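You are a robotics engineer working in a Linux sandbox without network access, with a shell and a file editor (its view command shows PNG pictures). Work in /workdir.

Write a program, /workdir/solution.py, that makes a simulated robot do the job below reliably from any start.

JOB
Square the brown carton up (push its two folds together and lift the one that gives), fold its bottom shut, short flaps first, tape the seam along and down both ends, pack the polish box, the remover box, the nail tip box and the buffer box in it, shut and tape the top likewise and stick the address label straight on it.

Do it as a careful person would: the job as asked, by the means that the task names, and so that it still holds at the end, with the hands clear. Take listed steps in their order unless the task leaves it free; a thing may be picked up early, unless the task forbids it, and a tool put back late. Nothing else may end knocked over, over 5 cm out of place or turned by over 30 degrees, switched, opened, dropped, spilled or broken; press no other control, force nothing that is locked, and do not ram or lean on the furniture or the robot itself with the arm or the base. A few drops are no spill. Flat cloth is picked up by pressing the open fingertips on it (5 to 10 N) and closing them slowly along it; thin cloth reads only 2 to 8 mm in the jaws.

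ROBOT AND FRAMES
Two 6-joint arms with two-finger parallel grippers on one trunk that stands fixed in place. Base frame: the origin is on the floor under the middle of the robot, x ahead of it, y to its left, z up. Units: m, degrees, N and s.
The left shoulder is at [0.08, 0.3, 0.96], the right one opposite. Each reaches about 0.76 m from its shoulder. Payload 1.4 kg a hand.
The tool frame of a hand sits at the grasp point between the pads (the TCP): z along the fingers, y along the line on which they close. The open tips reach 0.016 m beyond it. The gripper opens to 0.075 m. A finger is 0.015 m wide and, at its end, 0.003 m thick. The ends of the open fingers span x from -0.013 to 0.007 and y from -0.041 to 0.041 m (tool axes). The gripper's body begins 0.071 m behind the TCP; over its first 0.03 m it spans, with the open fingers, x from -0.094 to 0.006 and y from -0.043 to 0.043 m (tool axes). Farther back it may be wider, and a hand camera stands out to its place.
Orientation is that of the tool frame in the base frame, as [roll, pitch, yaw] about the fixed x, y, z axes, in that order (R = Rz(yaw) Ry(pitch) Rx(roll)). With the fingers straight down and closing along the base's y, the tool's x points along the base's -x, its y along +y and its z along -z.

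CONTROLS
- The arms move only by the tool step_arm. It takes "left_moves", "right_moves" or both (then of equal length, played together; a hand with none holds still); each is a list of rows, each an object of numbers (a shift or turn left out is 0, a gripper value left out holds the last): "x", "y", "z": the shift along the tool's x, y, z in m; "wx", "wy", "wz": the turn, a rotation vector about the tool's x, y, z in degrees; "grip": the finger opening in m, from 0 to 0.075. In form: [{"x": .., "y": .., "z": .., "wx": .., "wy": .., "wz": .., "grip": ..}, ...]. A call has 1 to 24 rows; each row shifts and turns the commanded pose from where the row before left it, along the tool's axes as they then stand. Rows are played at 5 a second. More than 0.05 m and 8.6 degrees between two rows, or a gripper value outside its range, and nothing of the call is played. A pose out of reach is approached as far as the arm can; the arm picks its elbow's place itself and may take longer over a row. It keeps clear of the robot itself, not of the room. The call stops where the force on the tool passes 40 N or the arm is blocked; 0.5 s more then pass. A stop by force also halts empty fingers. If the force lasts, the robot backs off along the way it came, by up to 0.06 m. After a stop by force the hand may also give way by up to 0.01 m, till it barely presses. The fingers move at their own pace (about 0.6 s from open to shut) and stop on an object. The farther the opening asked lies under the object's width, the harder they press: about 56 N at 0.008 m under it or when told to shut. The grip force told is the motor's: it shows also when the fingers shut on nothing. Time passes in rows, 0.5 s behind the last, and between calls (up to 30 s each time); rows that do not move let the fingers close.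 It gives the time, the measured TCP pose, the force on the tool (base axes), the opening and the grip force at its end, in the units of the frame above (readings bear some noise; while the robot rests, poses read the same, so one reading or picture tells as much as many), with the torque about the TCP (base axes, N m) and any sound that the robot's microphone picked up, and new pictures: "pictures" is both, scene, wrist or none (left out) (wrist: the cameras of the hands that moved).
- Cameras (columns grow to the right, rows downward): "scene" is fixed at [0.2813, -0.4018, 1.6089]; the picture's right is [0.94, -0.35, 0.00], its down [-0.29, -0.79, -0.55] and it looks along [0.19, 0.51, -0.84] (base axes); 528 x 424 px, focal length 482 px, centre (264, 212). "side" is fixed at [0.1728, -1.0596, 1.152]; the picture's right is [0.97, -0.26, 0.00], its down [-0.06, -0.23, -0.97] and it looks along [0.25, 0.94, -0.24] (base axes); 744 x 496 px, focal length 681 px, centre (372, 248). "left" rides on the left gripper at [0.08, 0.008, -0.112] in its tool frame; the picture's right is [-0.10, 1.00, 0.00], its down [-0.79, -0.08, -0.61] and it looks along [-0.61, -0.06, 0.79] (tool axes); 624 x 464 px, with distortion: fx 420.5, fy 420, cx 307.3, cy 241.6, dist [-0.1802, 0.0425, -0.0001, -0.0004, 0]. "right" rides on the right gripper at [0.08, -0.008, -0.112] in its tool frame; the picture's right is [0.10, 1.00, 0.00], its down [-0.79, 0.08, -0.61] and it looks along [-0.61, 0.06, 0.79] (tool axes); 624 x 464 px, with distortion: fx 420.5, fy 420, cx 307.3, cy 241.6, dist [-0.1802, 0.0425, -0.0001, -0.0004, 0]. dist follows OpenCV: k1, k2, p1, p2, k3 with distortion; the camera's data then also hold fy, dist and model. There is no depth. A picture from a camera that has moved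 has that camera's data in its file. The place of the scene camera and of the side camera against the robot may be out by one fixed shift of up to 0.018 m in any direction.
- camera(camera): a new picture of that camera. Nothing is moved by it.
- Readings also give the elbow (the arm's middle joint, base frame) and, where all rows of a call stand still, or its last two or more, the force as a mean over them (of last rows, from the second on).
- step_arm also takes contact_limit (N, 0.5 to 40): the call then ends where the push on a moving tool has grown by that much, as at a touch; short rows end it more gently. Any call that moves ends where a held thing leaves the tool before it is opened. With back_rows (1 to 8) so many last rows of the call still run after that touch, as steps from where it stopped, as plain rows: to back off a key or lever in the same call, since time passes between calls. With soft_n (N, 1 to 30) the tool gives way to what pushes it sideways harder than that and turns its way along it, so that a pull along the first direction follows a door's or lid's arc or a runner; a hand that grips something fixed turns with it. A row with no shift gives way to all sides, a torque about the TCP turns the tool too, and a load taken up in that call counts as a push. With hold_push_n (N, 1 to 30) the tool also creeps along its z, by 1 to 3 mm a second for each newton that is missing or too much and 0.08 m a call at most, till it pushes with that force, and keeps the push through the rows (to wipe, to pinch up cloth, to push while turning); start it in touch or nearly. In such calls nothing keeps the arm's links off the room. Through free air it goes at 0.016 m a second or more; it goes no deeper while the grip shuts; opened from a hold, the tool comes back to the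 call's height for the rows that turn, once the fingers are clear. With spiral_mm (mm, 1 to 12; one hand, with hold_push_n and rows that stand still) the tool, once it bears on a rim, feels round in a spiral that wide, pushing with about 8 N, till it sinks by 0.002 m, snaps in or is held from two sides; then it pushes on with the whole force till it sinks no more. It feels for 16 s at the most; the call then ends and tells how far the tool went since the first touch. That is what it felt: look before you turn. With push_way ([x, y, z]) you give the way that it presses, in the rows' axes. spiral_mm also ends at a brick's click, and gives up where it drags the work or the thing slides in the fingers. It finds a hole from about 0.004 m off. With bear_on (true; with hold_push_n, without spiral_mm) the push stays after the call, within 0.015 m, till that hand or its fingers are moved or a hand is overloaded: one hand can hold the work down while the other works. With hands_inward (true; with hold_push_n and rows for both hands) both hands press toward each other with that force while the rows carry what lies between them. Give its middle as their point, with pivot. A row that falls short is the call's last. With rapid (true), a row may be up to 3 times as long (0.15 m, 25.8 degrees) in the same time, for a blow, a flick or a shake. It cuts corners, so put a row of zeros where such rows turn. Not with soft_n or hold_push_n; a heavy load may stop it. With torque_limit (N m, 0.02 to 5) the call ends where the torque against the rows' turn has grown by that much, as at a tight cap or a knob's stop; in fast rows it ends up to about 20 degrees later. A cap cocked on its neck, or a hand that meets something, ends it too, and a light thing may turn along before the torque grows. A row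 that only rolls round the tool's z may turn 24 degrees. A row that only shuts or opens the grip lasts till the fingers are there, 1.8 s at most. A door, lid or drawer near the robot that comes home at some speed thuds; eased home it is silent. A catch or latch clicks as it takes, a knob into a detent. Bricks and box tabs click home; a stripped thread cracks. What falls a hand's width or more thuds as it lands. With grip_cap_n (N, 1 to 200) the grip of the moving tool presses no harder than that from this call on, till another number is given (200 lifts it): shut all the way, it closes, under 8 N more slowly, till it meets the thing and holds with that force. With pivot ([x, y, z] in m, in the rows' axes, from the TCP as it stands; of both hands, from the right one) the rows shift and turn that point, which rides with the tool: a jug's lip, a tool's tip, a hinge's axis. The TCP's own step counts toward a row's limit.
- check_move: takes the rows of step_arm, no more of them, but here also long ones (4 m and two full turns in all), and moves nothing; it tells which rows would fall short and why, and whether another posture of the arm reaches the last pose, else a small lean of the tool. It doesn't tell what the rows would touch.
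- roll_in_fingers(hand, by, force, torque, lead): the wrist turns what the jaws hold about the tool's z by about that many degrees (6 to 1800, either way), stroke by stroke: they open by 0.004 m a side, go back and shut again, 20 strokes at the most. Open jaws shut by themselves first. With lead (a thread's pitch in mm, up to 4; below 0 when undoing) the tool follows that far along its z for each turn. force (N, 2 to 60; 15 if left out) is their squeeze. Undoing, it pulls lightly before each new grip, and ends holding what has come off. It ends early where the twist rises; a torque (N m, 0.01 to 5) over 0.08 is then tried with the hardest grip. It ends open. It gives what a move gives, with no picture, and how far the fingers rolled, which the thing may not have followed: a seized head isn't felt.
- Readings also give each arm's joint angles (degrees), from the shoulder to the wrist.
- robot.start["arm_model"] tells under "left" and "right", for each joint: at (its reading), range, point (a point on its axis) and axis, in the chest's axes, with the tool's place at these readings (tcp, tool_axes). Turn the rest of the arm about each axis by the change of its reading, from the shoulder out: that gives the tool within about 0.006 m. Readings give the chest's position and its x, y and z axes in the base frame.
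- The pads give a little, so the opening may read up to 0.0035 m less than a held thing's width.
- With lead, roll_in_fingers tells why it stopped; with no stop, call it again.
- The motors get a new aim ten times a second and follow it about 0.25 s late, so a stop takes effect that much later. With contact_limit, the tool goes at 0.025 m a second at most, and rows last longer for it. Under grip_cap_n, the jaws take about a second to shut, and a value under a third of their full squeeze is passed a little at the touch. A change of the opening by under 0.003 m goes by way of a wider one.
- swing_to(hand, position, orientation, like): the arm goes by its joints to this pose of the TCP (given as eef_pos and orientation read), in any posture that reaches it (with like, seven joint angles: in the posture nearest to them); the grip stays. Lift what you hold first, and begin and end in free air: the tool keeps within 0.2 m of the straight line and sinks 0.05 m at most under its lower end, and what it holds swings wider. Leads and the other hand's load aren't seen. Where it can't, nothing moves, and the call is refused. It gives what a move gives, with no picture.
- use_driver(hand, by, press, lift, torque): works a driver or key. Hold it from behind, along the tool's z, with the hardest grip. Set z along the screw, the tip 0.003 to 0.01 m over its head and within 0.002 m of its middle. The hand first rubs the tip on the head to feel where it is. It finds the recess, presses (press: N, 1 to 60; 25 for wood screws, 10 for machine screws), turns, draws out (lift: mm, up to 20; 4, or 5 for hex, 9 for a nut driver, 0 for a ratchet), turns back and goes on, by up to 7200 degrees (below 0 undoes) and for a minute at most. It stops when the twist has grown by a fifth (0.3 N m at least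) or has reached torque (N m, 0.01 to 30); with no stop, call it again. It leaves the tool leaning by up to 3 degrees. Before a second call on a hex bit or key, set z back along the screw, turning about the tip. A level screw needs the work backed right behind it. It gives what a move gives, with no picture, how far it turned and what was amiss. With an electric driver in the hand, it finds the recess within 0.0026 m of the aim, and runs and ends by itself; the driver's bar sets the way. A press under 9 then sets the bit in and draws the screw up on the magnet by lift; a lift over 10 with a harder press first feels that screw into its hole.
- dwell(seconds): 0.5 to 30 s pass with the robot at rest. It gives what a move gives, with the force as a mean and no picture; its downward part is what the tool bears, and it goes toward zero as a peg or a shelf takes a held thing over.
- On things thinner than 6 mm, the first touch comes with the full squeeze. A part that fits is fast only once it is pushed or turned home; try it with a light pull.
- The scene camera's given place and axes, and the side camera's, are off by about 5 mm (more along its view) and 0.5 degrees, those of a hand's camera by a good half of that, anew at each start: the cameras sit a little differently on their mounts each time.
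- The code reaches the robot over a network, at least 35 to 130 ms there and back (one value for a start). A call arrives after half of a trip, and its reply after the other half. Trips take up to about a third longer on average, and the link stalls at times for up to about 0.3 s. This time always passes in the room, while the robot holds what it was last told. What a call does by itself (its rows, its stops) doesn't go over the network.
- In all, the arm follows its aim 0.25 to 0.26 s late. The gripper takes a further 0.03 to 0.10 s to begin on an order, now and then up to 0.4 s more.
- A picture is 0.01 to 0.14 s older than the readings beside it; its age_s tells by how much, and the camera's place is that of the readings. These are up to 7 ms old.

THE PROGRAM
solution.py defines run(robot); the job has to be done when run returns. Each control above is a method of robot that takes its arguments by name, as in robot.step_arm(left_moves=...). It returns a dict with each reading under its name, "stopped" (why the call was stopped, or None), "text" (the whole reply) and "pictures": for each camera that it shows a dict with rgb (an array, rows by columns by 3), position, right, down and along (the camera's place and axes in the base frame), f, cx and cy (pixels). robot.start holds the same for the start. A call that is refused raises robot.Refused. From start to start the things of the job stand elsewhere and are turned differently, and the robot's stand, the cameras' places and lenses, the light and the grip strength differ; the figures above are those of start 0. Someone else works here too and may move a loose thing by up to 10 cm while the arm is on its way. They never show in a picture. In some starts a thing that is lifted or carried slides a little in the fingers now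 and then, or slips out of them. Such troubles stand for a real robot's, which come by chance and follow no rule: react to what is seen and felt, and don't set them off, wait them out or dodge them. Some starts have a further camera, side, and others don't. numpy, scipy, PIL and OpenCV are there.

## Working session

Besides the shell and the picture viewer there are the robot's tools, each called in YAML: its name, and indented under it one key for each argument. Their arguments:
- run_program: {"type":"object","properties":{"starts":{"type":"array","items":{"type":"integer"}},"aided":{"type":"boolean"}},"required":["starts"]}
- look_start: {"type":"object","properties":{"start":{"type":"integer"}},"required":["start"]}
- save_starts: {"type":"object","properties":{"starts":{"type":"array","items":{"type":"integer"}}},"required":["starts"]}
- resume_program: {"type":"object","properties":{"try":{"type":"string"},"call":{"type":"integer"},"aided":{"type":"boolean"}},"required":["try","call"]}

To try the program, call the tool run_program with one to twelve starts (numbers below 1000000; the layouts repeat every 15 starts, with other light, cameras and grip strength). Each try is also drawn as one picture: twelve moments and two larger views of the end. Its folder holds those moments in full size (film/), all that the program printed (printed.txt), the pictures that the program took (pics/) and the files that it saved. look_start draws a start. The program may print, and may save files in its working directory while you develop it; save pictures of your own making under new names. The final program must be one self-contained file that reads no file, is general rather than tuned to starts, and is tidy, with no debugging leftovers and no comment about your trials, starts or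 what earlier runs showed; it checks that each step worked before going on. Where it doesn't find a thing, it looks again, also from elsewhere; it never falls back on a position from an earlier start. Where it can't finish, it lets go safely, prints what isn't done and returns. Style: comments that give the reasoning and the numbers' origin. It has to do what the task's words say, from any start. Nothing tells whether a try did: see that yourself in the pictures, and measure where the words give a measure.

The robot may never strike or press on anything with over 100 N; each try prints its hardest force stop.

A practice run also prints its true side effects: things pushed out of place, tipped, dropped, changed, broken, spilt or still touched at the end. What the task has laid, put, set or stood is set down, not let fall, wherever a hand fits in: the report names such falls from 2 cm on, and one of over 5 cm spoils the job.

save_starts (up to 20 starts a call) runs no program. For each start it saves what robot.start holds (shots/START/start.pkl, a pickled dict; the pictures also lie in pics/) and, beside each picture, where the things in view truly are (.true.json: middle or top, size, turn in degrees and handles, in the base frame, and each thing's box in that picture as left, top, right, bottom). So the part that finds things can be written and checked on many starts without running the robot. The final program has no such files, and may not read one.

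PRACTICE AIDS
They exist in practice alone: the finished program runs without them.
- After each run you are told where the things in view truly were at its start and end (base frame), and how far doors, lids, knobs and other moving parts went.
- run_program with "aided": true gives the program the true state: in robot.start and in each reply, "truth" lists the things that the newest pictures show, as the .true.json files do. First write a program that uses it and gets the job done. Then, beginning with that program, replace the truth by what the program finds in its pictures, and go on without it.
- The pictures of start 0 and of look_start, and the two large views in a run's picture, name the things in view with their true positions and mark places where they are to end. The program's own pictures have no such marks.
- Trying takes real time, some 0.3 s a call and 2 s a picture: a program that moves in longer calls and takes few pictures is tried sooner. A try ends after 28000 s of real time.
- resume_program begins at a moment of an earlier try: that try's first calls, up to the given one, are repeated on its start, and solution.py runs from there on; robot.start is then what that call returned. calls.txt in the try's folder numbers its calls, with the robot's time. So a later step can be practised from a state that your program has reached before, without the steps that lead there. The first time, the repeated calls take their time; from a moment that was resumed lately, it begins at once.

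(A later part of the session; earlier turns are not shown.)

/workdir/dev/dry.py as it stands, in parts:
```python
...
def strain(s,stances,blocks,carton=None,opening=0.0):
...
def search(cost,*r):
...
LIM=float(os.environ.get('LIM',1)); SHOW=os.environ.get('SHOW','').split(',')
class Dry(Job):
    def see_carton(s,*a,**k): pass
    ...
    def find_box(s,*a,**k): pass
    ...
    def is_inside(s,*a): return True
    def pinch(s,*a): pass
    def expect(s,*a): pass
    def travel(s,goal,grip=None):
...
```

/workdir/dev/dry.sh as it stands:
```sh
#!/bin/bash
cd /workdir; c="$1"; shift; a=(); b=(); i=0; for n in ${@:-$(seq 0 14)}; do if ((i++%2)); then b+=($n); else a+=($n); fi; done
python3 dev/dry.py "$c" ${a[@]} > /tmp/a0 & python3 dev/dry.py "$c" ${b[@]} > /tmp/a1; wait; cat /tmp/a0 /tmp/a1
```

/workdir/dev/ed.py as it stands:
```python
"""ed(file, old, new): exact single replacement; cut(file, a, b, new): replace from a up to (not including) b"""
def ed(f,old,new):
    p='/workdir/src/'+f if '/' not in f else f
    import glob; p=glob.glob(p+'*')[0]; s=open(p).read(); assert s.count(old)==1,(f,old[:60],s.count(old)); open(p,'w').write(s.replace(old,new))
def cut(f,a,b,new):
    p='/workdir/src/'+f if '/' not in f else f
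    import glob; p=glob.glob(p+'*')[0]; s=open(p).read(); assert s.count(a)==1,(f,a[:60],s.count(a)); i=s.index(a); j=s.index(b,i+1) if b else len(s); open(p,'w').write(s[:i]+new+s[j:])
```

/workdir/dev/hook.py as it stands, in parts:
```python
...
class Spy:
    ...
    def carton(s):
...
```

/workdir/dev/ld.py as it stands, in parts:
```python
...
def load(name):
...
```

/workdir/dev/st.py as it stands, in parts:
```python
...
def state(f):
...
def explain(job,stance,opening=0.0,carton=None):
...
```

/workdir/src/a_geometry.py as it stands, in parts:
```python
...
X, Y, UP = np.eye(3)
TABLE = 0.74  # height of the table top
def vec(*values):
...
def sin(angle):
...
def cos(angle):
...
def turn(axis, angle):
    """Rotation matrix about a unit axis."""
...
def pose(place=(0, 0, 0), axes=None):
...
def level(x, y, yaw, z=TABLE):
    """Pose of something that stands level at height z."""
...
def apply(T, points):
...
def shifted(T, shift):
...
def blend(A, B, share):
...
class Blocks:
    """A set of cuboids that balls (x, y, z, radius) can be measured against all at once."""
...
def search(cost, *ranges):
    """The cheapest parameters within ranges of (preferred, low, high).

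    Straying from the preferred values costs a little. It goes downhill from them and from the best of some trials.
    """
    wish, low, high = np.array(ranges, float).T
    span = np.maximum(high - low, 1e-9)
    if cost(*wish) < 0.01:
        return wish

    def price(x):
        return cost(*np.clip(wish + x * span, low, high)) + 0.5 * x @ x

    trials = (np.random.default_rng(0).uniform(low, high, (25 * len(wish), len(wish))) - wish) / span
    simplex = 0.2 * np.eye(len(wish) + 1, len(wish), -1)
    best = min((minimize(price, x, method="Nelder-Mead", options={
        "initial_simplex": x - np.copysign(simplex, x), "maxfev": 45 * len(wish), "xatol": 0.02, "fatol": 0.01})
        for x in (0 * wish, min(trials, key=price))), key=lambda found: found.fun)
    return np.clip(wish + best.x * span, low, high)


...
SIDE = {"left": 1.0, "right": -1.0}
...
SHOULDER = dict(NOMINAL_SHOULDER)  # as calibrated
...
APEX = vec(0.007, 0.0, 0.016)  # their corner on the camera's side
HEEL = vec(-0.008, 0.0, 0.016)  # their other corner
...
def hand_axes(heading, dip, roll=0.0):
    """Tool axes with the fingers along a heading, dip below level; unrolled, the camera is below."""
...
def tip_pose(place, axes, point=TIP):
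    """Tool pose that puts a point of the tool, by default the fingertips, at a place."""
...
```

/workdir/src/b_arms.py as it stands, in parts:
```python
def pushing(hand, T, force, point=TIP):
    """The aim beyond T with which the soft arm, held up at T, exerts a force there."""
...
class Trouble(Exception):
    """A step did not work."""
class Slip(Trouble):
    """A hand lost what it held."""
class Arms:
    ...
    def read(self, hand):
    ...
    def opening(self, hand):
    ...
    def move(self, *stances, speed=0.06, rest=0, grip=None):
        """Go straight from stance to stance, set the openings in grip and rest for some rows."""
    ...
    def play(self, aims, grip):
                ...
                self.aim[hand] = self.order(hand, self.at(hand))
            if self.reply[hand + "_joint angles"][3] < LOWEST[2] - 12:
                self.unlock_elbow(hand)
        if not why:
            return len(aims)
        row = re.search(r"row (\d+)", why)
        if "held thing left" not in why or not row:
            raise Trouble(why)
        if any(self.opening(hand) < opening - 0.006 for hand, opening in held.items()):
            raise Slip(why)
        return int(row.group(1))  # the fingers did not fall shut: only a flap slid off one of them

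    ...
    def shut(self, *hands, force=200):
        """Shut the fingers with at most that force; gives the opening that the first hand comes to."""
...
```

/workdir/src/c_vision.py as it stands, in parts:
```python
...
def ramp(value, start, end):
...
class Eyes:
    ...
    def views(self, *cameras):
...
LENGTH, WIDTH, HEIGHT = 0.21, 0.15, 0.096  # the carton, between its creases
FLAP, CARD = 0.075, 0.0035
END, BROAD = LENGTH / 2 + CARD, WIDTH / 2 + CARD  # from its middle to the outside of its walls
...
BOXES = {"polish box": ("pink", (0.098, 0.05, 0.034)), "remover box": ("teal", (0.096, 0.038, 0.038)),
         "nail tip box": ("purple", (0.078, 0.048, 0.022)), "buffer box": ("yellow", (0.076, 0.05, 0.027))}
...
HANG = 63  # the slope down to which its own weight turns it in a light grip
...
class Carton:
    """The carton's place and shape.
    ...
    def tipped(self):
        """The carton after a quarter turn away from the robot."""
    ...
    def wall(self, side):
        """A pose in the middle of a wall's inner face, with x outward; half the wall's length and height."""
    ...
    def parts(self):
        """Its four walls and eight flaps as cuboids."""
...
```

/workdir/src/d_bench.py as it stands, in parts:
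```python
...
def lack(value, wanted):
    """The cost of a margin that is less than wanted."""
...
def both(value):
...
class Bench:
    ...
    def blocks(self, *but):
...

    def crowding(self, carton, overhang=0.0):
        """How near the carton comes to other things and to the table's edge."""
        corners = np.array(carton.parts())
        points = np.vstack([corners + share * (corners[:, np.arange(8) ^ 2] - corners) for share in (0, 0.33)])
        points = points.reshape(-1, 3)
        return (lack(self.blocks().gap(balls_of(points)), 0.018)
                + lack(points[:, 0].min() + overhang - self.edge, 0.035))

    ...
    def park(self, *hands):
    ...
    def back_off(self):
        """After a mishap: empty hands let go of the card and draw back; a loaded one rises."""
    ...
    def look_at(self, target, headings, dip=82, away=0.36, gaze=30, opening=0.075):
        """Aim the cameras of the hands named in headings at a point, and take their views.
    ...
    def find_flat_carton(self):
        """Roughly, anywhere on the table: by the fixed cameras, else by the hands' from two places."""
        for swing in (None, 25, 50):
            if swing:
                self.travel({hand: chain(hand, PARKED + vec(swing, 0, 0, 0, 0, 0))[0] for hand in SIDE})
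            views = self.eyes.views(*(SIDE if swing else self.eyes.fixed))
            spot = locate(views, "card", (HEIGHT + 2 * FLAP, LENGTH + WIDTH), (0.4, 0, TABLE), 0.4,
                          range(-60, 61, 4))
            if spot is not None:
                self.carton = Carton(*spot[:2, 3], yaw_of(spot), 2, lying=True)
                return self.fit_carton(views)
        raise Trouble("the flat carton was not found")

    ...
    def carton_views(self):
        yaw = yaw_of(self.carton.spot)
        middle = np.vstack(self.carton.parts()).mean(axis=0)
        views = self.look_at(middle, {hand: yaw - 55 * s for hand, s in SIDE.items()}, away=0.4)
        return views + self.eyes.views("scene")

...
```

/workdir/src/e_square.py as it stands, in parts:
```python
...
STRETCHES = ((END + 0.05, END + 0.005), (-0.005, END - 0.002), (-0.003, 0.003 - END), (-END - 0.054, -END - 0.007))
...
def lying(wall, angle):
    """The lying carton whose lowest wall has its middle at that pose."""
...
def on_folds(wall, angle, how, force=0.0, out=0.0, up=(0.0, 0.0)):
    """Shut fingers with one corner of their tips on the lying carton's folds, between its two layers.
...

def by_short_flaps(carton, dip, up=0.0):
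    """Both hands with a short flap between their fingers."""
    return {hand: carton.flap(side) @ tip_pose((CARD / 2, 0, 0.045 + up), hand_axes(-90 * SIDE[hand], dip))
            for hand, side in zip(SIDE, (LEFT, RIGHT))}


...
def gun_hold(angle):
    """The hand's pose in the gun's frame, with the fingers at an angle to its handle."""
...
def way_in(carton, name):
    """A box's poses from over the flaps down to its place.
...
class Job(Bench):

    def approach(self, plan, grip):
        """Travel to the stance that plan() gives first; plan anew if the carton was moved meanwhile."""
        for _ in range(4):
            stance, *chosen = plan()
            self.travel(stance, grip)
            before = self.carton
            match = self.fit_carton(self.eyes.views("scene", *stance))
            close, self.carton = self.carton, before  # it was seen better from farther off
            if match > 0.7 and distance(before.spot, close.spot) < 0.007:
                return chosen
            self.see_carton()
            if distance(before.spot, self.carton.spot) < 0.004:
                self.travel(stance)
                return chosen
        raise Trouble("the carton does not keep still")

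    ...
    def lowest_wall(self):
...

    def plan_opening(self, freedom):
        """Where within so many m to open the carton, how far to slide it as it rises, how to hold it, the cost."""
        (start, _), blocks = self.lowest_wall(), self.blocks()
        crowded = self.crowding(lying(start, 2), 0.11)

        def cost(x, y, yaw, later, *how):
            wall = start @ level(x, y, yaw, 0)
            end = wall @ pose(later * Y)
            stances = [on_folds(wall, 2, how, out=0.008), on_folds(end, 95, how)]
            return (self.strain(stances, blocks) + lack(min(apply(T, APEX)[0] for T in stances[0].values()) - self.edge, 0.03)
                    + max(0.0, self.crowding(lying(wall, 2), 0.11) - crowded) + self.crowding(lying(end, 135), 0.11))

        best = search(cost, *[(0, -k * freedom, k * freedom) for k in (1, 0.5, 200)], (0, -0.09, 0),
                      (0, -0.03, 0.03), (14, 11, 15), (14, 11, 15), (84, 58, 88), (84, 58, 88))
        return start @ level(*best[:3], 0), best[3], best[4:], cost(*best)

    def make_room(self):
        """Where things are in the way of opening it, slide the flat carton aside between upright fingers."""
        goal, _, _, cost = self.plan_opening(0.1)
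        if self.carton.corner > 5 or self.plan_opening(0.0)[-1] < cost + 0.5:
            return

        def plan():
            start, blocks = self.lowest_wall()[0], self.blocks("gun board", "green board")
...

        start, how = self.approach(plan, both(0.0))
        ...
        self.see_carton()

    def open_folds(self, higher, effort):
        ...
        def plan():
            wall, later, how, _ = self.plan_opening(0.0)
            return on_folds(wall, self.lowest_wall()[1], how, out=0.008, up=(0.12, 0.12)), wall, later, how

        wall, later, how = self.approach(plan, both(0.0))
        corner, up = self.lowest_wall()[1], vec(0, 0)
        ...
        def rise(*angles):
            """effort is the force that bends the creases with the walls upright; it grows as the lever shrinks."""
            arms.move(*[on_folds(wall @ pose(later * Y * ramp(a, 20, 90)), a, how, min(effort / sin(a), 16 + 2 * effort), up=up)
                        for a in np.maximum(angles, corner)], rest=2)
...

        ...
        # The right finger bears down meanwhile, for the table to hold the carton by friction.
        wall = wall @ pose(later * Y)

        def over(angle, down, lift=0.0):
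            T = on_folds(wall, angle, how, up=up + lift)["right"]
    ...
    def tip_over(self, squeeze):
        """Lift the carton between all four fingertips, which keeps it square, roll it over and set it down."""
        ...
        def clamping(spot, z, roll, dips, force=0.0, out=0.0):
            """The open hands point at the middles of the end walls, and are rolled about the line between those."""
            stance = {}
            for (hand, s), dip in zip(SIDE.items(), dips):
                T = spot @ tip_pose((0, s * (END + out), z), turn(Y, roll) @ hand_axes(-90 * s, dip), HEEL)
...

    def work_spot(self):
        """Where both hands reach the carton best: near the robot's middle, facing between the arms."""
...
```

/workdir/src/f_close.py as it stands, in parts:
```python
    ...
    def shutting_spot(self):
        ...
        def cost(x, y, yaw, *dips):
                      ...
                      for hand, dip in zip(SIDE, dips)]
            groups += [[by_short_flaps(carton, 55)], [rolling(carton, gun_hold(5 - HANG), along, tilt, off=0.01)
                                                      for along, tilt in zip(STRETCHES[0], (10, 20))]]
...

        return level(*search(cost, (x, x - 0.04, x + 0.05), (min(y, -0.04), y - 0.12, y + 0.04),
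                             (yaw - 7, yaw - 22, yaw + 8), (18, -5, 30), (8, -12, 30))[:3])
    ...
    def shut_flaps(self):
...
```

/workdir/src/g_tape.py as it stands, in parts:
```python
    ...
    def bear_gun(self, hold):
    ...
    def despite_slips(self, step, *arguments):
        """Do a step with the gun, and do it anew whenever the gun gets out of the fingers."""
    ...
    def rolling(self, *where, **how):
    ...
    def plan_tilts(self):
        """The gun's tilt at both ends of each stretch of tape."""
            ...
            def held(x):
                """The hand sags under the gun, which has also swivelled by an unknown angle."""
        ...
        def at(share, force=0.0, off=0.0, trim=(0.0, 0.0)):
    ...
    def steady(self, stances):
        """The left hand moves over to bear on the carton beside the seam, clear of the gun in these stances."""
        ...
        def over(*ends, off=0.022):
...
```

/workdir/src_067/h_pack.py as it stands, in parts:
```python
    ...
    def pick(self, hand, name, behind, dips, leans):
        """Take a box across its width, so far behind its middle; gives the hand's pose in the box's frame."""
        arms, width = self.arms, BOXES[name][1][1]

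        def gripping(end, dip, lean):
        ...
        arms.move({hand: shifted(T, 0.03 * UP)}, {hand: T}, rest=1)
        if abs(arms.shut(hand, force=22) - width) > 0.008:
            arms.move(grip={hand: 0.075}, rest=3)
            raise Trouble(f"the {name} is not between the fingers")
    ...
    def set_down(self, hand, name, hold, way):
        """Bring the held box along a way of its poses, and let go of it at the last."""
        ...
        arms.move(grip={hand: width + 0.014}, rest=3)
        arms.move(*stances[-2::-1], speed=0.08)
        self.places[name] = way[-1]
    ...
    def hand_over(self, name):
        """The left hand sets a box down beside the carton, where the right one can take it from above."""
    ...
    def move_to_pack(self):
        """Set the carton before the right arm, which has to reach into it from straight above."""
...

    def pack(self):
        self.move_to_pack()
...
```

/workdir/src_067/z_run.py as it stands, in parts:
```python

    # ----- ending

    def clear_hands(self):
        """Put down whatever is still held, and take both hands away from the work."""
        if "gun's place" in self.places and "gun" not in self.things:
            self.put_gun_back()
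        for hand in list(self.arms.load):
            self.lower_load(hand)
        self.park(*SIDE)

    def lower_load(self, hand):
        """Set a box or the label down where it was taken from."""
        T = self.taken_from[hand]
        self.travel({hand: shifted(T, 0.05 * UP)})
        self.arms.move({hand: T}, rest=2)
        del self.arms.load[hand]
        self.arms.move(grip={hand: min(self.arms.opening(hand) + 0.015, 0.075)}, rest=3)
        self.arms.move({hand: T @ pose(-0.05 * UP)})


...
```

```bash
cd /workdir && python3 - <<'EOF'
exec(open('dev/ed.py').read())
ed('b_','''        if any(self.opening(hand) < opening - 0.006 for hand, opening in held.items()):
            raise Slip(why)
''','''        for hand, opening in held.items():
            if self.opening(hand) < opening - 0.006:
                self.load.pop(hand, None)
                raise Slip(why)
''')
ed('d_','''        views = self.look_at(middle, {hand: yaw - 55 * s for hand, s in SIDE.items()}, away=0.4)
''','''        views = self.look_at(middle, {hand: yaw - 55 * s for hand, s in SIDE.items() if hand not in self.arms.load}, away=0.4)
''')
ed('e_','''self.eyes.views("scene", *stance))
''','''self.eyes.views("scene", *(hand for hand in stance if hand not in self.arms.load)))
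''')
ed('e_','def approach(self, plan, grip):','def approach(self, plan, grip=None):')
ed('h_','''        if abs(arms.shut(hand, force=22) - width) > 0.008:
''','''        if not 0.016 < arms.shut(hand, force=22) < width + 0.008:
''')
cut('h_','        arms, width = self.arms, BOXES[name][1][1]\n        stances =','        arms.move(*stances[-2::-1]','''        arms, stances = self.arms, [{hand: box @ hold} for box in way]
        self.travel(stances[0])
        arms.move(*stances[1:], speed=0.05, rest=2)
        self.expect(stances[-1], 0.02, f"the {name} does not go down to its place")
        del arms.load[hand]
        if arms.opening(hand) < 0.01:
            raise Trouble(f"the {name} slipped out of the fingers")
        arms.move(grip={hand: arms.opening(hand) + 0.015}, rest=3)
''')
cut('h_','    def pack(self):','    # ----- ending','''    def put_in(self, name):
        if np.linalg.norm((self.places[name][:3, 3] - SHOULDER["right"])[:2]) > 0.44:
            self.park("right")
            self.hand_over(name)
        hold = self.pick("right", name, 0.022, (95, 95, 95), (0, 0, 0))
        self.approach(lambda: ({"right": way_in(self.carton, name)[0] @ hold},))
        self.set_down("right", name, hold, way_in(self.carton, name))

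    def pack(self):
        self.move_to_pack()
        for name in BOXES:
            for _ in range(5):
                self.see_carton(flaps=6)
                try:
                    self.put_in(name)
                    break
                except Trouble:
                    self.back_off()
                self.lower_loads()
                if self.is_inside(name):
                    break
                self.find_box(name, self.places[name][:3, 3], 0.4, self.eyes.views(*self.eyes.fixed))
            else:
                raise Trouble(f"the {name} is not in the carton")
            self.things.pop(name, None)
        self.see_carton(flaps=6)

''')
ed('h_','''for hand in SIDE})
        self.see_carton(flaps=6)
''','''for hand in SIDE})
''')
cut('h_','    def clear_hands','\n\ndef run','''    def clear_hands(self):
        """Put down whatever is still held, and take both hands away from the work."""
        if "gun's place" in self.places and "gun" not in self.things:
            self.despite_slips(self.put_gun_back)
        self.lower_loads()
        self.park(*SIDE)
''') if 0 else None
cut('h_','    def clear_hands',None,'''    def clear_hands(self):
        """Put down whatever is still held, and take both hands away from the work."""
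        if "gun's place" in self.places and "gun" not in self.things:
            self.despite_slips(self.put_gun_back)
        self.lower_loads()
        self.park(*SIDE)

    def lower_loads(self):
        """Set a held box or label down where it was taken from."""
        for hand in list(self.arms.load):
            T = self.taken_from[hand]
            self.travel({hand: shifted(T, 0.05 * UP)})
            self.arms.move({hand: T}, rest=2)
            del self.arms.load[hand]
            self.arms.move(grip={hand: min(self.arms.opening(hand) + 0.015, 0.075)}, rest=3)
            self.arms.move({hand: T @ pose(-0.05 * UP)})
''')
EOF
cat > /tmp/d1.py <<'EOF'
job.carton=Carton(*job.carton.values[:3],88,lying=True)
job.arms.at0=job.arms.at
def tape(job):
    job.bear_gun(gun_hold(-60)); del job.things['gun']; self=job; tilts=job.plan_tilts(); blocks,carton=job.blocks(),Blocks(job.carton.parts())
    for s in range(4):
        for e in range(2):
            st=[job.rolling(STRETCHES[s][e],tilts[s,e],off=o) for o in (0,.02)]; c=job.strain(st,blocks,carton)
            if c>LIM: OUT.append(('',c,'  roll %d%d %.1f %s'%(s,e,c,explain(job,st[1],0,job.carton))))
    job.steady([self.rolling(STRETCHES[s][e], tilts[s, e]) for s,e in ((1,0),(1,1),(0,0))]); del job.arms.load['right']; job.things['gun']=G; job.park(*SIDE)
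G=job.things['gun']
job.tip_over(9); job.shut_flaps(); tape(job); job.tip_over(9); job.tip_over(9); OUT.append(('',0,'  -- top')); job.move_to_pack()
for b in BOXES: del job.things[b]
job.shut_flaps(); tape(job)
EOF
sed -i 's/    def pinch(s,\*a): pass/    def pinch(s,*a): pass\n    def tip_over(s,f): Job.tip_over(s,0.)/' dev/dry.py
LIM=1.5 dev/dry.sh "$(cat /tmp/d1.py)" | cut -c1-170
```

```text
layout 0 edge 0.30
  tip_over [0.408 0.009 -0.025 -52.1 29.9 38] 2.6 l q3=85; r arm14-gun 1; r q3=86
  -- top
layout 2 edge 0.34
  tip_over [0.448 -0.043 0.022 -54.9 38 38] 13.0 l arm14-feeder -16; l q3=88; r arm14-gun 2; r q2=46; r q3=102; r q5=-108; r q5=-112
  shutting_spot [0.436 -0.038 -3.76 8.25 5.46] 2.2 l q4=11; l q4=9; r q2=47; r q3=77; r q4=2; r q4=6; r q4=8
  tip_over [0.448 -0.059 2.71 -70 30.9 27.7] 1.5 l fing-feeder 4; l q3=-79; l q3=-80; r q3=-84; r q3=-86; r q3=81
  tip_over [0.446 -0.048 6.39 -66.4 30.6 38] 3.2 l fing-feeder 4; l q3=-89; l q3=-90; r q3=-78; r q3=87
  -- top
  roll 00 8.2 r fing-feeder -7
  steady [-0.06 0.013 -11.4 19.2] 5.5 apart 27; apart 3; r fing-feeder -4
layout 4 edge 0.30
  tip_over [0.411 -0.026 -1.71 -32.3 15 38] 36.7 l arm14-polish box 13; l arm14-table 9; l q3=98; l q4=12; l q4=13; r arm14-gun -20; r arm14-gun -21; r q2=39; r q3=119; r
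  -- top
layout 6 edge 0.25
  tip_over [0.363 -0.082 -4.24 -43.4 36.5 38] 6.1 l q3=85; r arm14-gun 13; r q3=94; r q5=-117; r q5=-125
  tip_over [0.349 -0.139 -3.18 -51.7 38 34.7] 2.7 l arm14-polish box 7; l arm14-remover box 8; r q2=173; r q3=-79; r q3=84; r q5=-108
  -- top
layout 8 edge 0.18
  tip_over [0.336 -0.062 -4.68 -32.4 31.2 38] 10.9 l q3=93; r arm14-gun -7; r arm14-gun 1; r q3=97; r q5=-121; r q5=-125
  tip_over [0.336 -0.085 -9.03 -35.9 22.3 38] 2.2 l q3=79; r arm15-gun 9; r q2=173; r q2=174; r q3=85
  tip_over [0.343 -0.057 -2.7 -37.5 38 35.8] 2.4 l q3=80; r arm15-gun 9; r q2=174; r q3=85
  -- top
layout 10 edge 0.29
  -- top
layout 12 edge 0.23
  tip_over [0.381 -0.114 -12.6 -57.1 15 27.2] 1.9 l arm10-feeder 8; l arm14-feeder 4; l q4=13; r q2=163; r q2=164; r q3=-81
  tip_over [0.347 -0.066 -4.94 -41.1 32.9 15] 1.6 l arm15-feeder 9; l q3=78; r q2=172; r q3=83
  tip_over [0.35 -0.097 -4.43 -49.9 38 29] 1.6 l arm14-polish box 7; l arm14-remover box 6; r q2=171; r q2=172; r q3=77
  -- top
layout 14 edge 0.30
  -- top
layout 1 edge 0.35
  tip_over [0.479 -0.134 -4.48 -70 38 38] 14.2 l arm14-feeder -18; l fing-feeder 5; l q2=31; r arm14-gun 10; r arm14-gun 11; r q3=92; r q5=-112; r q5=-117
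  shutting_spot [0.475 -0.094 -10.1 -2.25 2.77] 3.0 l q4=4; l q4=6; r q3=77; r q4=1; r q4=3; r q4=4; r q5=-111
  tip_over [0.483 -0.108 -4.54 -67.4 33 31.7] 3.3 l fing-feeder -0; l fing-feeder 0; l fing-feeder 4; l q2=40; r q3=-77; r q3=85
  tip_over [0.483 -0.133 -5.42 -69.4 35.4 32.3] 67.6 l arm13-feeder -11; l arm14-feeder -6; l arm5-feeder -30; l fing-feeder -30; l fing-feeder 3; l q2=36; r q3=-78; r q3
  -- top
  shutting_spot [0.445 -0.094 -10.8 27.5 3.46] 8.0 l arm5-feeder -1; l q2=33; l q2=37; r q3=78; r q4=1; r q4=4; r q4=5; r q5=-112
  take_hold:l [30] 5.5 l arm1-carton 4; l arm5-feeder -0; l fing-feeder 1; l q2=30; l q2=34; r arm4-carton 12
  take_hold:r [4.18] 2.3 l arm1-carton 4; r q3=85; r q4=2; r q4=3; r q4=4; r q4=5; r q5=-106
  roll 00 29.6 r q2=21; r fing-feeder -15
  steady [-0.06 0.019 -16.5 22.7] 9.7 apart -2; apart 27; r fing-feeder -7; r q2=39
layout 3 edge 0.12
  tip_over [0.328 -0.057 -3.81 -25 22.2 38] 24.1 l arm14-feeder -4; l q3=-77; l q3=90; r arm14-gun -10; r arm14-gun -12; r arm15-leaflet 5; r q3=104; r q3=81; r q5=-134; 
  tip_over [0.392 -0.056 -6.69 -44.3 26.4 15] 4.2 l arm14-feeder 9; l fing-leaflet 5; l fing-remover box 5; l q3=89; r q2=178; r q3=-79; r q3=79
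  -- top
layout 5 edge 0.28
  -- top
layout 7 edge 0.30
  tip_over [0.421 -0.089 -0.373 -70 29.1 34.4] 52.1 l q3=-77; r arm15-gun -20; r arm15-gun -22; r q3=81; r q3=89; r q3=96; r q5=152; r q5=156
  -- top
layout 9 edge 0.30
  shutting_spot [0.414 -0.072 -8.06 26.1 3.69] 1.9 r q3=77; r q4=1; r q4=4; r q4=5; r q5=-106
  tip_over [0.419 -0.094 3.07 -64.2 34.7 32.2] 1.8 l fing-polish box 6; l q3=-79; r q3=-83; r q3=-87; r q3=85
  -- top
layout 11 edge 0.24
  tip_over [0.379 -0.044 -4.21 -68.8 38 38] 6.9 l q3=-80; l q3=-82; r arm14-gun 2; r arm14-gun 4; r q5=-115; r q5=-122
  tip_over [0.348 -0.031 6.29 -54.4 32.7 20.8] 2.1 l arm13-feeder 9; r q2=171; r q3=-78; r q3=-82; r q3=83
  tip_over [0.348 -0.036 8.88 -50.8 38 35.8] 5.2 l arm13-feeder 2; l arm14-feeder 12; l arm14-feeder 7; l q2=170; l q2=172; l q3=-87; l q3=-88; r q2=163; r q2=164; r q3=8
  -- top
layout 13 edge 0.25
  tip_over [0.401 -0.098 -7.22 -58.3 15 38] 1.7 l arm14-feeder 8; l arm14-remover box 9; l q4=13; r arm14-gun 13; r q2=165; r q2=166; r q3=82; r q5=-109
  -- topTraceback (most recent call last):
  File "<stdin>", line 28, in <module>
  File "<string>", line 7, in cut
ValueError: substring not found
```

```bash
cd /workdir && python3 - <<'EOF'
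exec(open('dev/ed.py').read())
cut('h_','    def pack(self):',None,'''    def put_in(self, name):
        if np.linalg.norm((self.places[name][:3, 3] - SHOULDER["right"])[:2]) > 0.44:
            self.park("right")
            self.hand_over(name)
        hold = self.pick("right", name, 0.022, (95, 95, 95), (0, 0, 0))
        self.approach(lambda: ({"right": way_in(self.carton, name)[0] @ hold},))
        self.set_down("right", name, hold, way_in(self.carton, name))

    def pack(self):
        self.move_to_pack()
        for name in BOXES:
            for _ in range(5):
                self.see_carton(flaps=6)
                try:
                    self.put_in(name)
                    break
                except Trouble:
                    self.back_off()
                self.lower_loads()
                if self.is_inside(name):
                    break
                self.find_box(name, self.places[name][:3, 3], 0.4, self.eyes.views(*self.eyes.fixed))
            else:
                raise Trouble(f"the {name} is not in the carton")
            self.things.pop(name, None)
        self.see_carton(flaps=6)
''')
ed('h_','''for hand in SIDE})
        self.see_carton(flaps=6)
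''','''for hand in SIDE})
''')
cut('z_','    def clear_hands','\n\ndef run','''    def clear_hands(self):
        """Put down whatever is still held, and take both hands away from the work."""
        if "gun's place" in self.places and "gun" not in self.things:
            self.despite_slips(self.put_gun_back)
        self.lower_loads()
        self.park(*SIDE)

    def lower_loads(self):
        """Set a held box or label down where it was taken from."""
        for hand in list(self.arms.load):
            T = self.taken_from[hand]
            self.travel({hand: shifted(T, 0.05 * UP)})
            self.arms.move({hand: T}, rest=2)
            del self.arms.load[hand]
            self.arms.move(grip={hand: min(self.arms.opening(hand) + 0.015, 0.075)}, rest=3)
            self.arms.move({hand: T @ pose(-0.05 * UP)})
''')
EOF
cat > /tmp/d2.py <<'EOF'
job.make_room(); wall,later,how,_=job.plan_opening(0.); OUT.clear(); job.carton=lying(wall@pose(later*Y),80); OUT.append(('',0,'  at %s'%np.round(job.carton.values[:3],2))); job.tip_over(9)
EOF
LIM=1.5 dev/dry.sh "$(cat /tmp/d2.py)" | cut -c1-170 | tr '\n' ' ' | sed 's/layout/\n/g'
```

```text
 0 edge 0.30   at [ 0.48 -0.01 -0.33]   tip_over [0.412 -0.005 -1.02 -52.7 32 38] 2.9 l q3=86; r arm14-gun 0; r arm14-gun 1; r q3=86 
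 2 edge 0.34   at [ 0.52 -0.12 -1.5 ]   tip_over [0.446 -0.047 -1.14 -54.1 38 38] 13.3 l arm14-feeder -17; l q2=43; l q3=93; r arm14-gun 1; r q3=100 
 4 edge 0.30   at [ 0.46 -0.09 17.6 ]   tip_over [0.411 -0.011 -0.368 -39 26.2 38] 24.7 l q3=99; r arm14-gun -1; r arm14-gun -21; r q2=46; r q3=110; r q5=-128; r q5=-134 
 6 edge 0.25   at [  0.38  -0.12 -10.57] 
 8 edge 0.18   at [ 0.41 -0.05 12.25]   tip_over [0.353 -0.085 -7.66 -45.6 31.5 38] 2.0 l q3=-77; l q3=82; r arm14-gun 13; r arm14-gun 7; r q3=86; r q5=-107; r q5=-113 
 10 edge 0.29   at [  0.51  -0.05 -16.29] 
 12 edge 0.23   at [  0.43  -0.2  -22.43] 
 14 edge 0.30   at [  0.51  -0.03 -16.06] 
 1 edge 0.35   at [ 0.42 -0.19  6.1 ]   tip_over [0.473 -0.124 -3.65 -70 38 23.2] 36.0 l arm14-feeder 11; l arm14-feeder 14; l arm16-stand 12; l arm16-stand 8; l q2=44; l q3=-81; l q3=-85; r arm15-gun -30; r  
 3 edge 0.12   at [ 0.34 -0.06  7.7 ]   tip_over [0.328 -0.026 -0.612 -33.2 38 38] 11.0 l arm14-feeder -16; l arm14-feeder 13; l q2=165; l q3=92; r arm14-gun 9; r arm15-leaflet 10; r q3=97; r q5=-111 
 5 edge 0.28   at [ 0.47 -0.1  -7.66]   tip_over [0.416 -0.085 -7.35 -60.4 38 36.9] 1.6 l arm14-feeder 5; l arm14-feeder 8; l q3=84; r q3=79 
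 7 edge 0.30   at [ 0.49 -0.14 21.19]   tip_over [0.408 -0.094 -5.25 -28.6 15 38] 33.5 l arm14-green board 11; l arm14-table 6; l q3=83; l q4=12; l q4=8; r arm14-gun -6; r arm14-gun 14; r q2=46; r q3=122; r q 
 9 edge 0.30   at [ 0.43 -0.11 -7.43] 
 11 edge 0.24   at [ 0.42 -0.11 -1.33]   tip_over [0.358 -0.014 2.6 -55.9 18.6 38] 4.1 l arm14-feeder -3; l arm14-feeder 4; l q3=-79; r arm14-gun 4; r arm14-gun 5; r q3=80 
 13 edge 0.25   at [  0.43  -0.14 -14.83]   tip_over [0.364 -0.083 -2.9 -40.1 38 30.2] 9.8 l arm14-feeder -14; l arm14-feeder -16; l q3=88; r q3=99 
```

```bash
cd /workdir && python3 - <<'EOF'
exec(open('dev/ed.py').read())
ed('e_','''def by_short_flaps(''','''def clamping(carton, spot, angle, how, force=0.0, out=0.0, up=0.0):
    """Both open hands with their tips on the end walls of a carton that is tipped by an angle over a spot.

    how is the hands' first roll about the line between them, then their dips. They hold it above its
    middle where it lies, which keeps their cameras clear of the things beside it.
    """
    before, after = (state.frame[2, 3] - TABLE for state in (carton, carton.tipped()))
    middle = spot @ pose((before * cos(angle) + after * sin(angle) + up) * UP, turn(Y, angle))
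    above = (WIDTH / 2 * sin(carton.corner) - 0.05) * (UP if carton.lying else -X)
    stance = {}
    for (hand, s), dip in zip(SIDE.items(), how[1:]):
        T = middle @ tip_pose(above + s * (END + out) * Y, turn(Y, how[0]) @ hand_axes(-90 * s, dip), HEEL)
        stance[hand] = pushing(hand, T, -s * force * spot[:3, 1], HEEL)
    return stance


def by_short_flaps(''')
cut('e_','    def tip_over','    def work_spot','''    def plan_tipping(self, carton):
        """Where to set the carton down after a quarter turn, and how to hold it."""
        blocks, new, (x, y, yaw) = self.blocks(), carton.tipped(), self.work_spot()

        def cost(x, y, yaw, *how):
            spot = level(x, y, yaw)
            return self.crowding(new.at(spot), 0.05 * new.lying) + self.strain(
                [clamping(carton, blend(carton.spot, spot, angle / 90), angle, how, out=out)
                 for angle, out in ((0, 0.025), (0, 0), (55, 0), (90, 0), (90, 0.02))], blocks, opening=0.075)

        best = search(cost, (x + 0.04 * new.lying, x - 0.03, x + 0.1), (y, y - 0.15, y + 0.05), (yaw, yaw - 20, yaw + 20),
                      (-45, -70, -25), (32, 15, 38), (32, 15, 38))
        return level(*best[:3]), best[3:]

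    def tip_over(self, squeeze):
        """Lift the carton between all four fingertips, which keeps it square, roll it over and set it down."""
        def plan():
            spot, how = self.plan_tipping(self.carton)
            wide = 0.012 + 0.07 * abs(cos(self.carton.corner))
            return clamping(self.carton, self.carton.spot, 0, how, out=wide + 0.015, up=0.02), spot, how, wide

        spot, how, wide = self.approach(plan, both(0.075))
        arms, old = self.arms, self.carton
        arms.move(*[clamping(old, old.spot, 0, how, *each) for each in ((0, wide), (0, 0), (squeeze, 0))], speed=0.04, rest=3)
        if abs(np.linalg.norm(apply(arms.at("left"), HEEL) - apply(arms.at("right"), HEEL)) - 2 * END + 0.005) > 0.013:
            raise Trouble("the carton is not between the fingers")
        self.carton = old.tipped().at(spot)
        arms.move(*[clamping(old, blend(old.spot, spot, a / 90), a, how, squeeze, up=0.015) for a in range(0, 91, 5)], speed=0.1)
        arms.move(clamping(old, spot, 90, how, squeeze), speed=0.03, rest=2)
        arms.move(*[clamping(old, spot, 90, how, out=out) for out in (0, 0.02)], speed=0.04)

''')
cut('e_','    def plan_opening','    def make_room','''    def opened_spot(self):
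        """Where to slide the carton as it rises: there it can be bent on, and then be turned over."""
        blocks, (x, y, yaw) = self.blocks(), self.work_spot()

        def cost(*place):
            wall = level(*place)
            return self.crowding(lying(wall, 135), 0.09) + self.crowding(lying(wall, 70), 0.09) + self.strain(
                [on_folds(wall, 95, (0, 14, 14, 70, 70)), clamping(lying(wall, 90), wall, 0, (-50, 36, 36))], blocks)

        return level(*search(cost, (x + 0.02, x - 0.08, x + 0.08), (y - 0.05, y - 0.18, y + 0.03), (yaw, yaw - 15, yaw + 15)))

    def plan_opening(self, freedom):
        """Where within so many m to begin opening the carton, where to end, how to hold it, and the cost."""
        (start, _), blocks, end = self.lowest_wall(), self.blocks(), self.opened_spot()
        crowded = self.crowding(lying(start, 2), 0.11)

        def cost(x, y, yaw, *how):
            wall = start @ level(x, y, yaw, 0)
            stances = [on_folds(wall, 2, how, out=0.008), on_folds(end, 95, how)]
            return (self.strain(stances, blocks) + lack(min(apply(T, APEX)[0] for T in stances[0].values()) - self.edge, 0.03)
                    + max(0.0, self.crowding(lying(wall, 2), 0.11) - crowded))

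        best = search(cost, *[(0, -k * freedom, k * freedom) for k in (1, 0.5, 200)],
                      (0, -0.03, 0.03), (14, 11, 15), (14, 11, 15), (84, 58, 88), (84, 58, 88))
        return start @ level(*best[:3], 0), end, best[3:], cost(*best)

''')
ed('e_','''            wall, later, how, _ = self.plan_opening(0.0)
            return on_folds(wall, self.lowest_wall()[1], how, out=0.008, up=(0.12, 0.12)), wall, later, how

        wall, later, how =''','''            wall, end, how, _ = self.plan_opening(0.0)
            return on_folds(wall, self.lowest_wall()[1], how, out=0.008, up=(0.12, 0.12)), wall, end, how

        wall, end, how =''')
ed('e_','''on_folds(wall @ pose(later * Y * ramp(a, 20, 90)), a, how,''','''on_folds(blend(wall, end, ramp(a, 40, 80)), a, how,''')
ed('e_','''        wall = wall @ pose(later * Y)

''','''        wall = end

''')
EOF
sed -i 's/lying(wall@pose(later\*Y),80)/lying(later,80)/; s/OUT.clear();//' /tmp/d2.py; sed -i '1d' /tmp/d1.py;  sed -i 's/^job.tip_over(9); job.shut_flaps(); tape/job.shut_flaps(); tape/' /tmp/d1.py
LIM=2 dev/dry.sh "$(cat /tmp/d2.py); job.carton=job.carton.at(job.shutting_spot()).with_flaps(90,90,90,90); OUT.append(('',0,'  B')); job.tip_over(9); OUT.append(('',0,'  C')); job.tip_over(9)" | grep -v -e plan_opening -e shutting_spot | cut -c1-150 | tr '\n' ' ' | sed 's/layout/\n/g; s/  */ /g'
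```

```text
 0 edge 0.30 at [ 0.46 -0.06 0. ] B C 
 2 edge 0.34 at [ 0.46 -0.13 -0.88] B C plan_tipping [0.446 -0.135 -0.411 -70 38 38] 5.0 l arm14-feeder 4; l arm14-feeder 5; l q3=-80; r q3=-89; r q3=-91; r q3=86; r q3=89 
 4 edge 0.30 at [ 0.46 -0.06 0. ] B C 
 6 edge 0.25 at [ 0.4 -0.17 -10.53] B plan_tipping [0.361 -0.071 -7.17 -42.1 25.5 15] 2.6 l q3=78; l q3=85; r q2=173; r q2=175; r q3=80; r q3=87 C plan_tipping [0.38 -0.151 -11 -55.7 29 33.1] 3.3 l arm14-buffer box 3; l arm14-green board 11; l arm14-nail tip box 1; l arm14-polish box -0; l arm1 
 8 edge 0.18 at [ 0.39 -0.15 -7.05] B plan_tipping [0.336 -0.085 -8.4 -34.7 18.2 38] 3.5 l q3=79; l q4=11; l q4=13; l q5=-106; r q2=176; r q2=177; r q3=89; r q3=91 TROUBLE the carton is not between the fingers 
 10 edge 0.29 at [ 0.45 -0.06 0. ] B C 
 12 edge 0.23 at [ 0.39 -0.15 -7.92] B plan_tipping [0.35 -0.095 -7.82 -39 23.8 38] 3.7 l q3=80; r q2=177; r q2=178; r q3=89; r q3=92 TROUBLE the carton is not between the fingers 
 14 edge 0.30 at [ 0.46 -0.06 0. ] B C plan_tipping [0.413 -0.013 -0.258 -64.1 38 36] 2.6 l arm14-polish box 1; l arm14-remover box 1; l q3=-79; l q3=-81; r q3=-77 
 1 edge 0.35 at [ 0.45 -0.2 -19.12] plan_tipping [0.455 -0.093 -3.07 -69.3 38 30.9] 3.7 l arm14-feeder 7; l arm4-feeder 2; l fing-feeder 5; l q2=43; l q2=44; r q3=-84; r q3=86; r q3=91 B plan_tipping [0.461 -0.112 -4.58 -66.1 38 30.1] 2.9 l fing-feeder 0; l fing-feeder 3; l q2=42; l q2=43; r q3=-79; r q3=85; r q3=89 C plan_tipping [0.455 -0.099 -1.94 -62.6 38 35.8] 19.2 l arm13-feeder 7; l arm14-remover box 6; l arm5-feeder 3; l arm7-feeder 13; l fing-feeder -14; 
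 3 edge 0.12 at [ 0.36 -0.14 -3.42] plan_tipping [0.328 -0.062 -6.69 -42.8 23.4 38] 5.9 l arm14-feeder -1; l arm14-feeder 13; l q3=82; r arm14-gun 12; r q3=85; r q3=88; r q5=-111; r q5 B plan_tipping [0.328 -0.018 -1.16 -37.7 36.2 38] 4.8 l arm14-feeder 6; l q3=82; l q3=86; r q2=179; r q2=180; r q3=85; r q3=88 TROUBLE the carton is not between the fingers 
 5 edge 0.28 at [ 0.44 -0.15 -8.64] B C plan_tipping [0.389 -0.106 -0.544 -62.1 28.8 32.5] 3.8 l arm14-buffer box 0; l arm14-green board 9; l arm14-nail tip box 9; l arm14-polish box 1; l 
 7 edge 0.30 at [ 0.46 -0.17 -9.95] B C plan_tipping [0.408 -0.088 1.76 -66.2 36.6 36] 3.4 l arm14-remover box 2; l fing-polish box 1; l fing-polish box 5; l q3=-77; r q2=165; r q3=-85; r 
 9 edge 0.30 at [ 0.47 -0.17 -10.41] B C plan_tipping [0.434 -0.1 -5.15 -66.4 38 33.1] 4.3 l arm14-remover box -4; r q2=166; r q3=-87; r q3=-93 
 11 edge 0.24 at [ 0.4 -0.13 -3.23] B C plan_tipping [0.348 -0.135 -5.32 -49.6 38 38] 3.6 l arm14-feeder 10; l arm14-feeder 9; l q2=169; l q2=170; r arm15-gun 9; r q2=169; r q2=170; r q3=8 
 13 edge 0.25 at [ 0.4 -0.18 -11.28] B plan_tipping [0.357 -0.078 -6.16 -42.4 27.9 18.6] 2.7 l q3=80; r q2=172; r q2=175; r q3=83; r q3=88 C plan_tipping [0.376 -0.134 -9.82 -57.2 36.2 28.8] 2.2 l arm14-buffer box 9; l arm6-feeder 13; l q2=45; r arm14-gun board 10; r arm15-gun 5; r arm15- 
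```

```bash
cd /workdir && python3 - <<'EOF'
exec(open('dev/ed.py').read())
cut('e_','    how is the hands\' first roll','    stance = {}\n    for (hand, s), dip in zip(SIDE.items(), how[1:])','''    how is the hands' first roll about the line between them, their dips, and how high they hold the lying
    carton as a share of what its walls allow: held high, it keeps their cameras above the things beside it.
    """
    roll, *dips, high = how
    before, after = (state.frame[2, 3] - TABLE for state in (carton, carton.tipped()))
    middle = spot @ pose((before * cos(angle) + after * sin(angle) + up) * UP, turn(Y, angle))
    across, along = high * (WIDTH / 2 * sin(carton.corner) - 0.016 + 0.04 * sin(roll)), 0.036 - 0.04 * cos(roll)
    above = vec(-along, 0, across) if carton.lying else vec(-across, 0, along)
''')
ed('e_','zip(SIDE.items(), how[1:])','zip(SIDE.items(), dips)')
ed('e_','(-45, -70, -25), (32, 15, 38), (32, 15, 38))','(-45, -70, -25), (32, 15, 38), (32, 15, 38), (0.5, -1, 1))')
ed('e_','(-50, 36, 36))','(-50, 36, 36, 1))')
ed('e_','(x + 0.04 * new.lying, x - 0.03, x + 0.1)','(x + 0.02 * new.lying, x - 0.08, x + 0.1)')
ed('e_','self.crowding(new.at(spot), 0.05 * new.lying)','self.crowding(new.at(spot))')
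ed('e_','self.crowding(lying(wall, 135), 0.09) + self.crowding(lying(wall, 70), 0.09)','self.crowding(lying(wall, 135)) + self.crowding(lying(wall, 70))')
ed('e_','self.crowding(lying(start, 2), 0.11)','self.crowding(lying(start, 2))')
ed('e_','self.crowding(lying(wall, 2), 0.11)','self.crowding(lying(wall, 2))')
ed('d_','''    def crowding(self, carton, overhang=0.0):
        """How near the carton comes to other things and to the table's edge."""
''','''    def crowding(self, carton):
        """How near the carton comes to other things, and what it stands on to the table's edge."""
        overhang = 0.03 + FLAP if carton.lying else 0.03 * (min(carton.lower) > 60)
''')
ed('f_','(x, x - 0.04, x + 0.05), (min(y, -0.04), y - 0.12, y + 0.04)','(x, x - 0.07, x + 0.05), (min(y, -0.05), y - 0.12, y + 0.04)')
ed('e_','(-45, -70, -25), (32','(-45, -75, -25), (32')
EOF
sed -i 's/^job.shut_flaps(); tape(job); job.tip_over(9); job.tip_over(9)/job.shut_flaps(); tape(job); OUT.append(("",0,"B")); job.tip_over(9); OUT.append(("",0,"C")); job.tip_over(9)/' /tmp/d1.py
LIM=2.5 dev/dry.sh "$(cat /tmp/d2.py /tmp/d1.py)" | grep -v -e plan_opening -e ' at ' | cut -c1-140 | tr '\n' ' ' | sed 's/layout/\n/g; s/  */ /g'
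```

```text
 0 edge 0.30 B C -- top 
 2 edge 0.34 B C -- top 
 4 edge 0.30 B C -- top 
 6 edge 0.25 plan_tipping [0.371 -0.083 -7.52 -49.6 28 38 0.28] 3.0 l q3=78; l q3=84; r q3=85; r q3=89; r q5=-107; r q5=-120 B C plan_tipping [0.337 -0.094 -7.36 -44.4 38 27 0.638] 3.6 l arm14-remover box 2; l q2=164; l q3=79; l q3=82; r q2=170; r q2=177; r q3=78; r TROUBLE the carton is not between the fingers 
 8 edge 0.18 B C plan_tipping [0.286 -0.057 -1.91 -37.1 31.9 38 1] 2.7 r arm15-gun 6; r q2=174; r q2=175; r q3=82; r q3=85 -- top 
 10 edge 0.29 B C -- top 
 12 edge 0.23 plan_tipping [0.355 -0.07 -5.78 -46.5 31.2 38 0.086] 2.9 l q3=78; l q3=83; r q3=86; r q3=89; r q5=-108; r q5=-120 B C plan_tipping [0.326 -0.116 -5.76 -44.4 32.9 38 0.947] 3.1 l arm14-buffer box 13; l arm14-buffer box 4; l arm14-polish box 12; l arm14-remo TROUBLE the carton is not between the fingers 
 14 edge 0.30 B C -- top 
 1 edge 0.35 plan_tipping [0.449 -0.093 -5.06 -64.5 30.4 38 1] 10.4 l arm14-feeder -0; l arm4-feeder -0; l fing-feeder -4; l q2=36; l q2=38; l q3=80; l B C plan_tipping [0.451 -0.134 -8.46 -75 36.1 18 -0.279] 19.6 l arm12-feeder 4; l arm14-buffer box -1; l arm14-feeder -2; l arm14-feeder -20; -- top shutting_spot [0.438 -0.096 -11.2 30 3.6] 4.9 l arm5-feeder -0; l q2=34; l q2=37; r q3=77; r q4=2; r q4=4; r q4=5; r q5=-111 take_hold:l [30] 5.5 l arm1-carton 4; l arm5-feeder -0; l fing-feeder 1; l q2=34; l q2=37; r arm4-carton 12 roll 00 27.5 r q2=23; r fing-feeder -14 steady [-0.06 0.02 -16 22.5] 7.7 apart -1; apart 28; r fing-feeder -5; r q2=40 
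 3 edge 0.12 plan_tipping [0.278 -0.054 -7.34 -36.2 19 38 0.762] 5.1 l arm14-feeder -2; l arm14-feeder 10; l q3=79; l q4=13; r q3=83; r q3=86; r q5=-11 B plan_tipping [0.356 -0.06 -7.57 -44.3 36.7 38 -0.138] 4.4 l arm14-feeder 12; l arm14-feeder 3; l arm15-leaflet 8; l q3=87; l q3=91; r arm1 C plan_tipping [0.376 -0.059 -6.63 -52.2 27.8 20.9 1] 4.6 l arm14-feeder 1; l arm14-feeder 2; l arm2-leaflet 10; l arm7-remover box 14; l fi -- top 
 5 edge 0.28 B C -- top 
 7 edge 0.30 B C -- top 
 9 edge 0.30 B C -- top 
 11 edge 0.24 plan_tipping [0.362 -0.025 -4.17 -52.9 20.6 38 0.407] 3.2 l arm14-feeder 0; l arm14-feeder 3; l q3=-77; l q3=-78; l q3=79; r q2=163; r q3= B C plan_tipping [0.311 -0.057 2.87 -41 35.8 33.2 0.279] 5.0 l arm12-feeder 2; l arm13-feeder -0; l q2=171; l q2=174; r q2=172; r q2=175; r q3 -- top 
 13 edge 0.25 plan_tipping [0.37 -0.091 -5.41 -55 32.7 38 0.571] 2.8 r q2=166; r q3=86; r q3=89; r q5=-106; r q5=-120 B C plan_tipping [0.345 -0.141 -11.1 -45.8 35.7 31.9 0.076] 4.9 l arm14-buffer box 12; l arm14-buffer box 9; l arm14-remover box 11; l q2=165; -- top 
```

```bash
cd /workdir && python3 - <<'EOF'
exec(open('dev/ed.py').read())
cut('a_','    best = min((minimize(','\n\n# ---','''    best = None
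    for x in (0 * wish, *sorted(trials, key=price)[:3], None):
        x = best.x if x is None else x
        found = minimize(price, x, method="Nelder-Mead", options={
            "initial_simplex": x - np.copysign(simplex, x), "maxfev": 45 * len(wish), "xatol": 0.02, "fatol": 0.01})
        best = found if best is None or found.fun < best.fun else best
        if best.fun < 0.6:
            break
    return np.clip(wish + best.x * span, low, high)
''')
ed('a_','''    Straying from the preferred values costs a little. It goes downhill from them and from the best of some trials.
''','''    Straying from the preferred values costs a little. It goes downhill from them, and where that
    ends dear, from the best of some random points and once more from the best end.
''')
ed('a_','trials = (np','samples = (np'); ed('a_','sorted(trials,','sorted(samples,')
ed('d_','def crowding(self, carton):','def crowding(self, carton, overhang=0.03):')
ed('d_','''        overhang = 0.03 + FLAP if carton.lying else 0.03 * (min(carton.lower) > 60)
''','''        overhang = 0.03 + FLAP if carton.lying else overhang * (min(carton.lower) > 60)  # none on open flaps
''')
ed('e_','''            return self.crowding(new.at(spot)) + self.strain(
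''','''            later = self.strain([clamping(new, spot, 0, (-45, 35, 35, 0.8))], blocks) if new.lying else 0.0  # it is turned again
            return later + self.crowding(new.at(spot), 0.07) + self.strain(
''')
cut('f_','            groups += [[by_short','        return level(*search','''            total = sum(self.strain(stances, blocks) for stances in groups + [[by_short_flaps(carton, 55)]])
            self.bear_gun(gun_hold(3 - HANG))
            total += self.strain([rolling(carton, self.hold, *end, off=0.008) for end in zip(STRETCHES[0], (12, 20))], blocks)
            del self.arms.load["right"]
            return total + self.crowding(carton)

''')
EOF
time LIM=3 dev/dry.sh "$(cat /tmp/d2.py /tmp/d1.py)" 1 3 6 12 11 13 | grep -v -e plan_opening -e ' at ' | cut -c1-140 | tr '\n' ' ' | sed 's/layout/\n/g; s/  */ /g'; cat dev/all.sh
```

```text
 1 edge 0.35 plan_tipping [0.453 -0.092 -3.11 -68 38 29 1] 7.1 l arm14-feeder 2; l arm4-feeder 0; l fing-feeder -1; l q2=39; l q2=40; l q3=78; l q3=81; B C plan_tipping [0.464 -0.129 -4.01 -75 35 18.3 -0.267] 19.4 l arm12-feeder 5; l arm14-buffer box -2; l arm14-feeder -15; l arm14-feeder 10; -- top roll 00 3.5 r fing-feeder -1 
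 6 edge 0.25 plan_tipping [0.369 -0.085 -7.85 -48.4 26.2 38 0.271] 3.4 l q3=77; l q3=84; r q3=86; r q3=89; r q5=-108; r q5=-121 B C -- top 
 11 edge 0.24 plan_tipping [0.358 -0.007 -1.58 -52.8 20 38 0.679] 3.8 l arm14-feeder -1; l arm14-feeder 4; l q3=-77; l q3=-78; l q3=78; r q3=77; r q3=81 B C -- top 
 3 edge 0.12 plan_tipping [0.282 -0.048 -6.95 -37 18.6 38 0.78] 5.3 l arm14-feeder -3; l arm14-feeder 10; l q3=80; l q4=13; r q3=83; r q3=86; r q5=-111 B plan_tipping [0.389 -0.057 -4.68 -48.4 34.1 18.9 -0.356] 4.4 l arm14-feeder 11; l arm2-leaflet 12; l fing-leaflet 3; l fing-leaflet 4; l f C -- top 
 12 edge 0.23 B C -- top 
 13 edge 0.25 B C -- top dev/build.py 'survey;square_up;stand_bottom_up;shut_flaps;tape_seam;stand_upright;pack;job.shut_flaps( );job.tape_seam( );stick_label;clear_hands' "$@"
real	2m53.509s
user	4m46.018s
sys	0m0.134s
```

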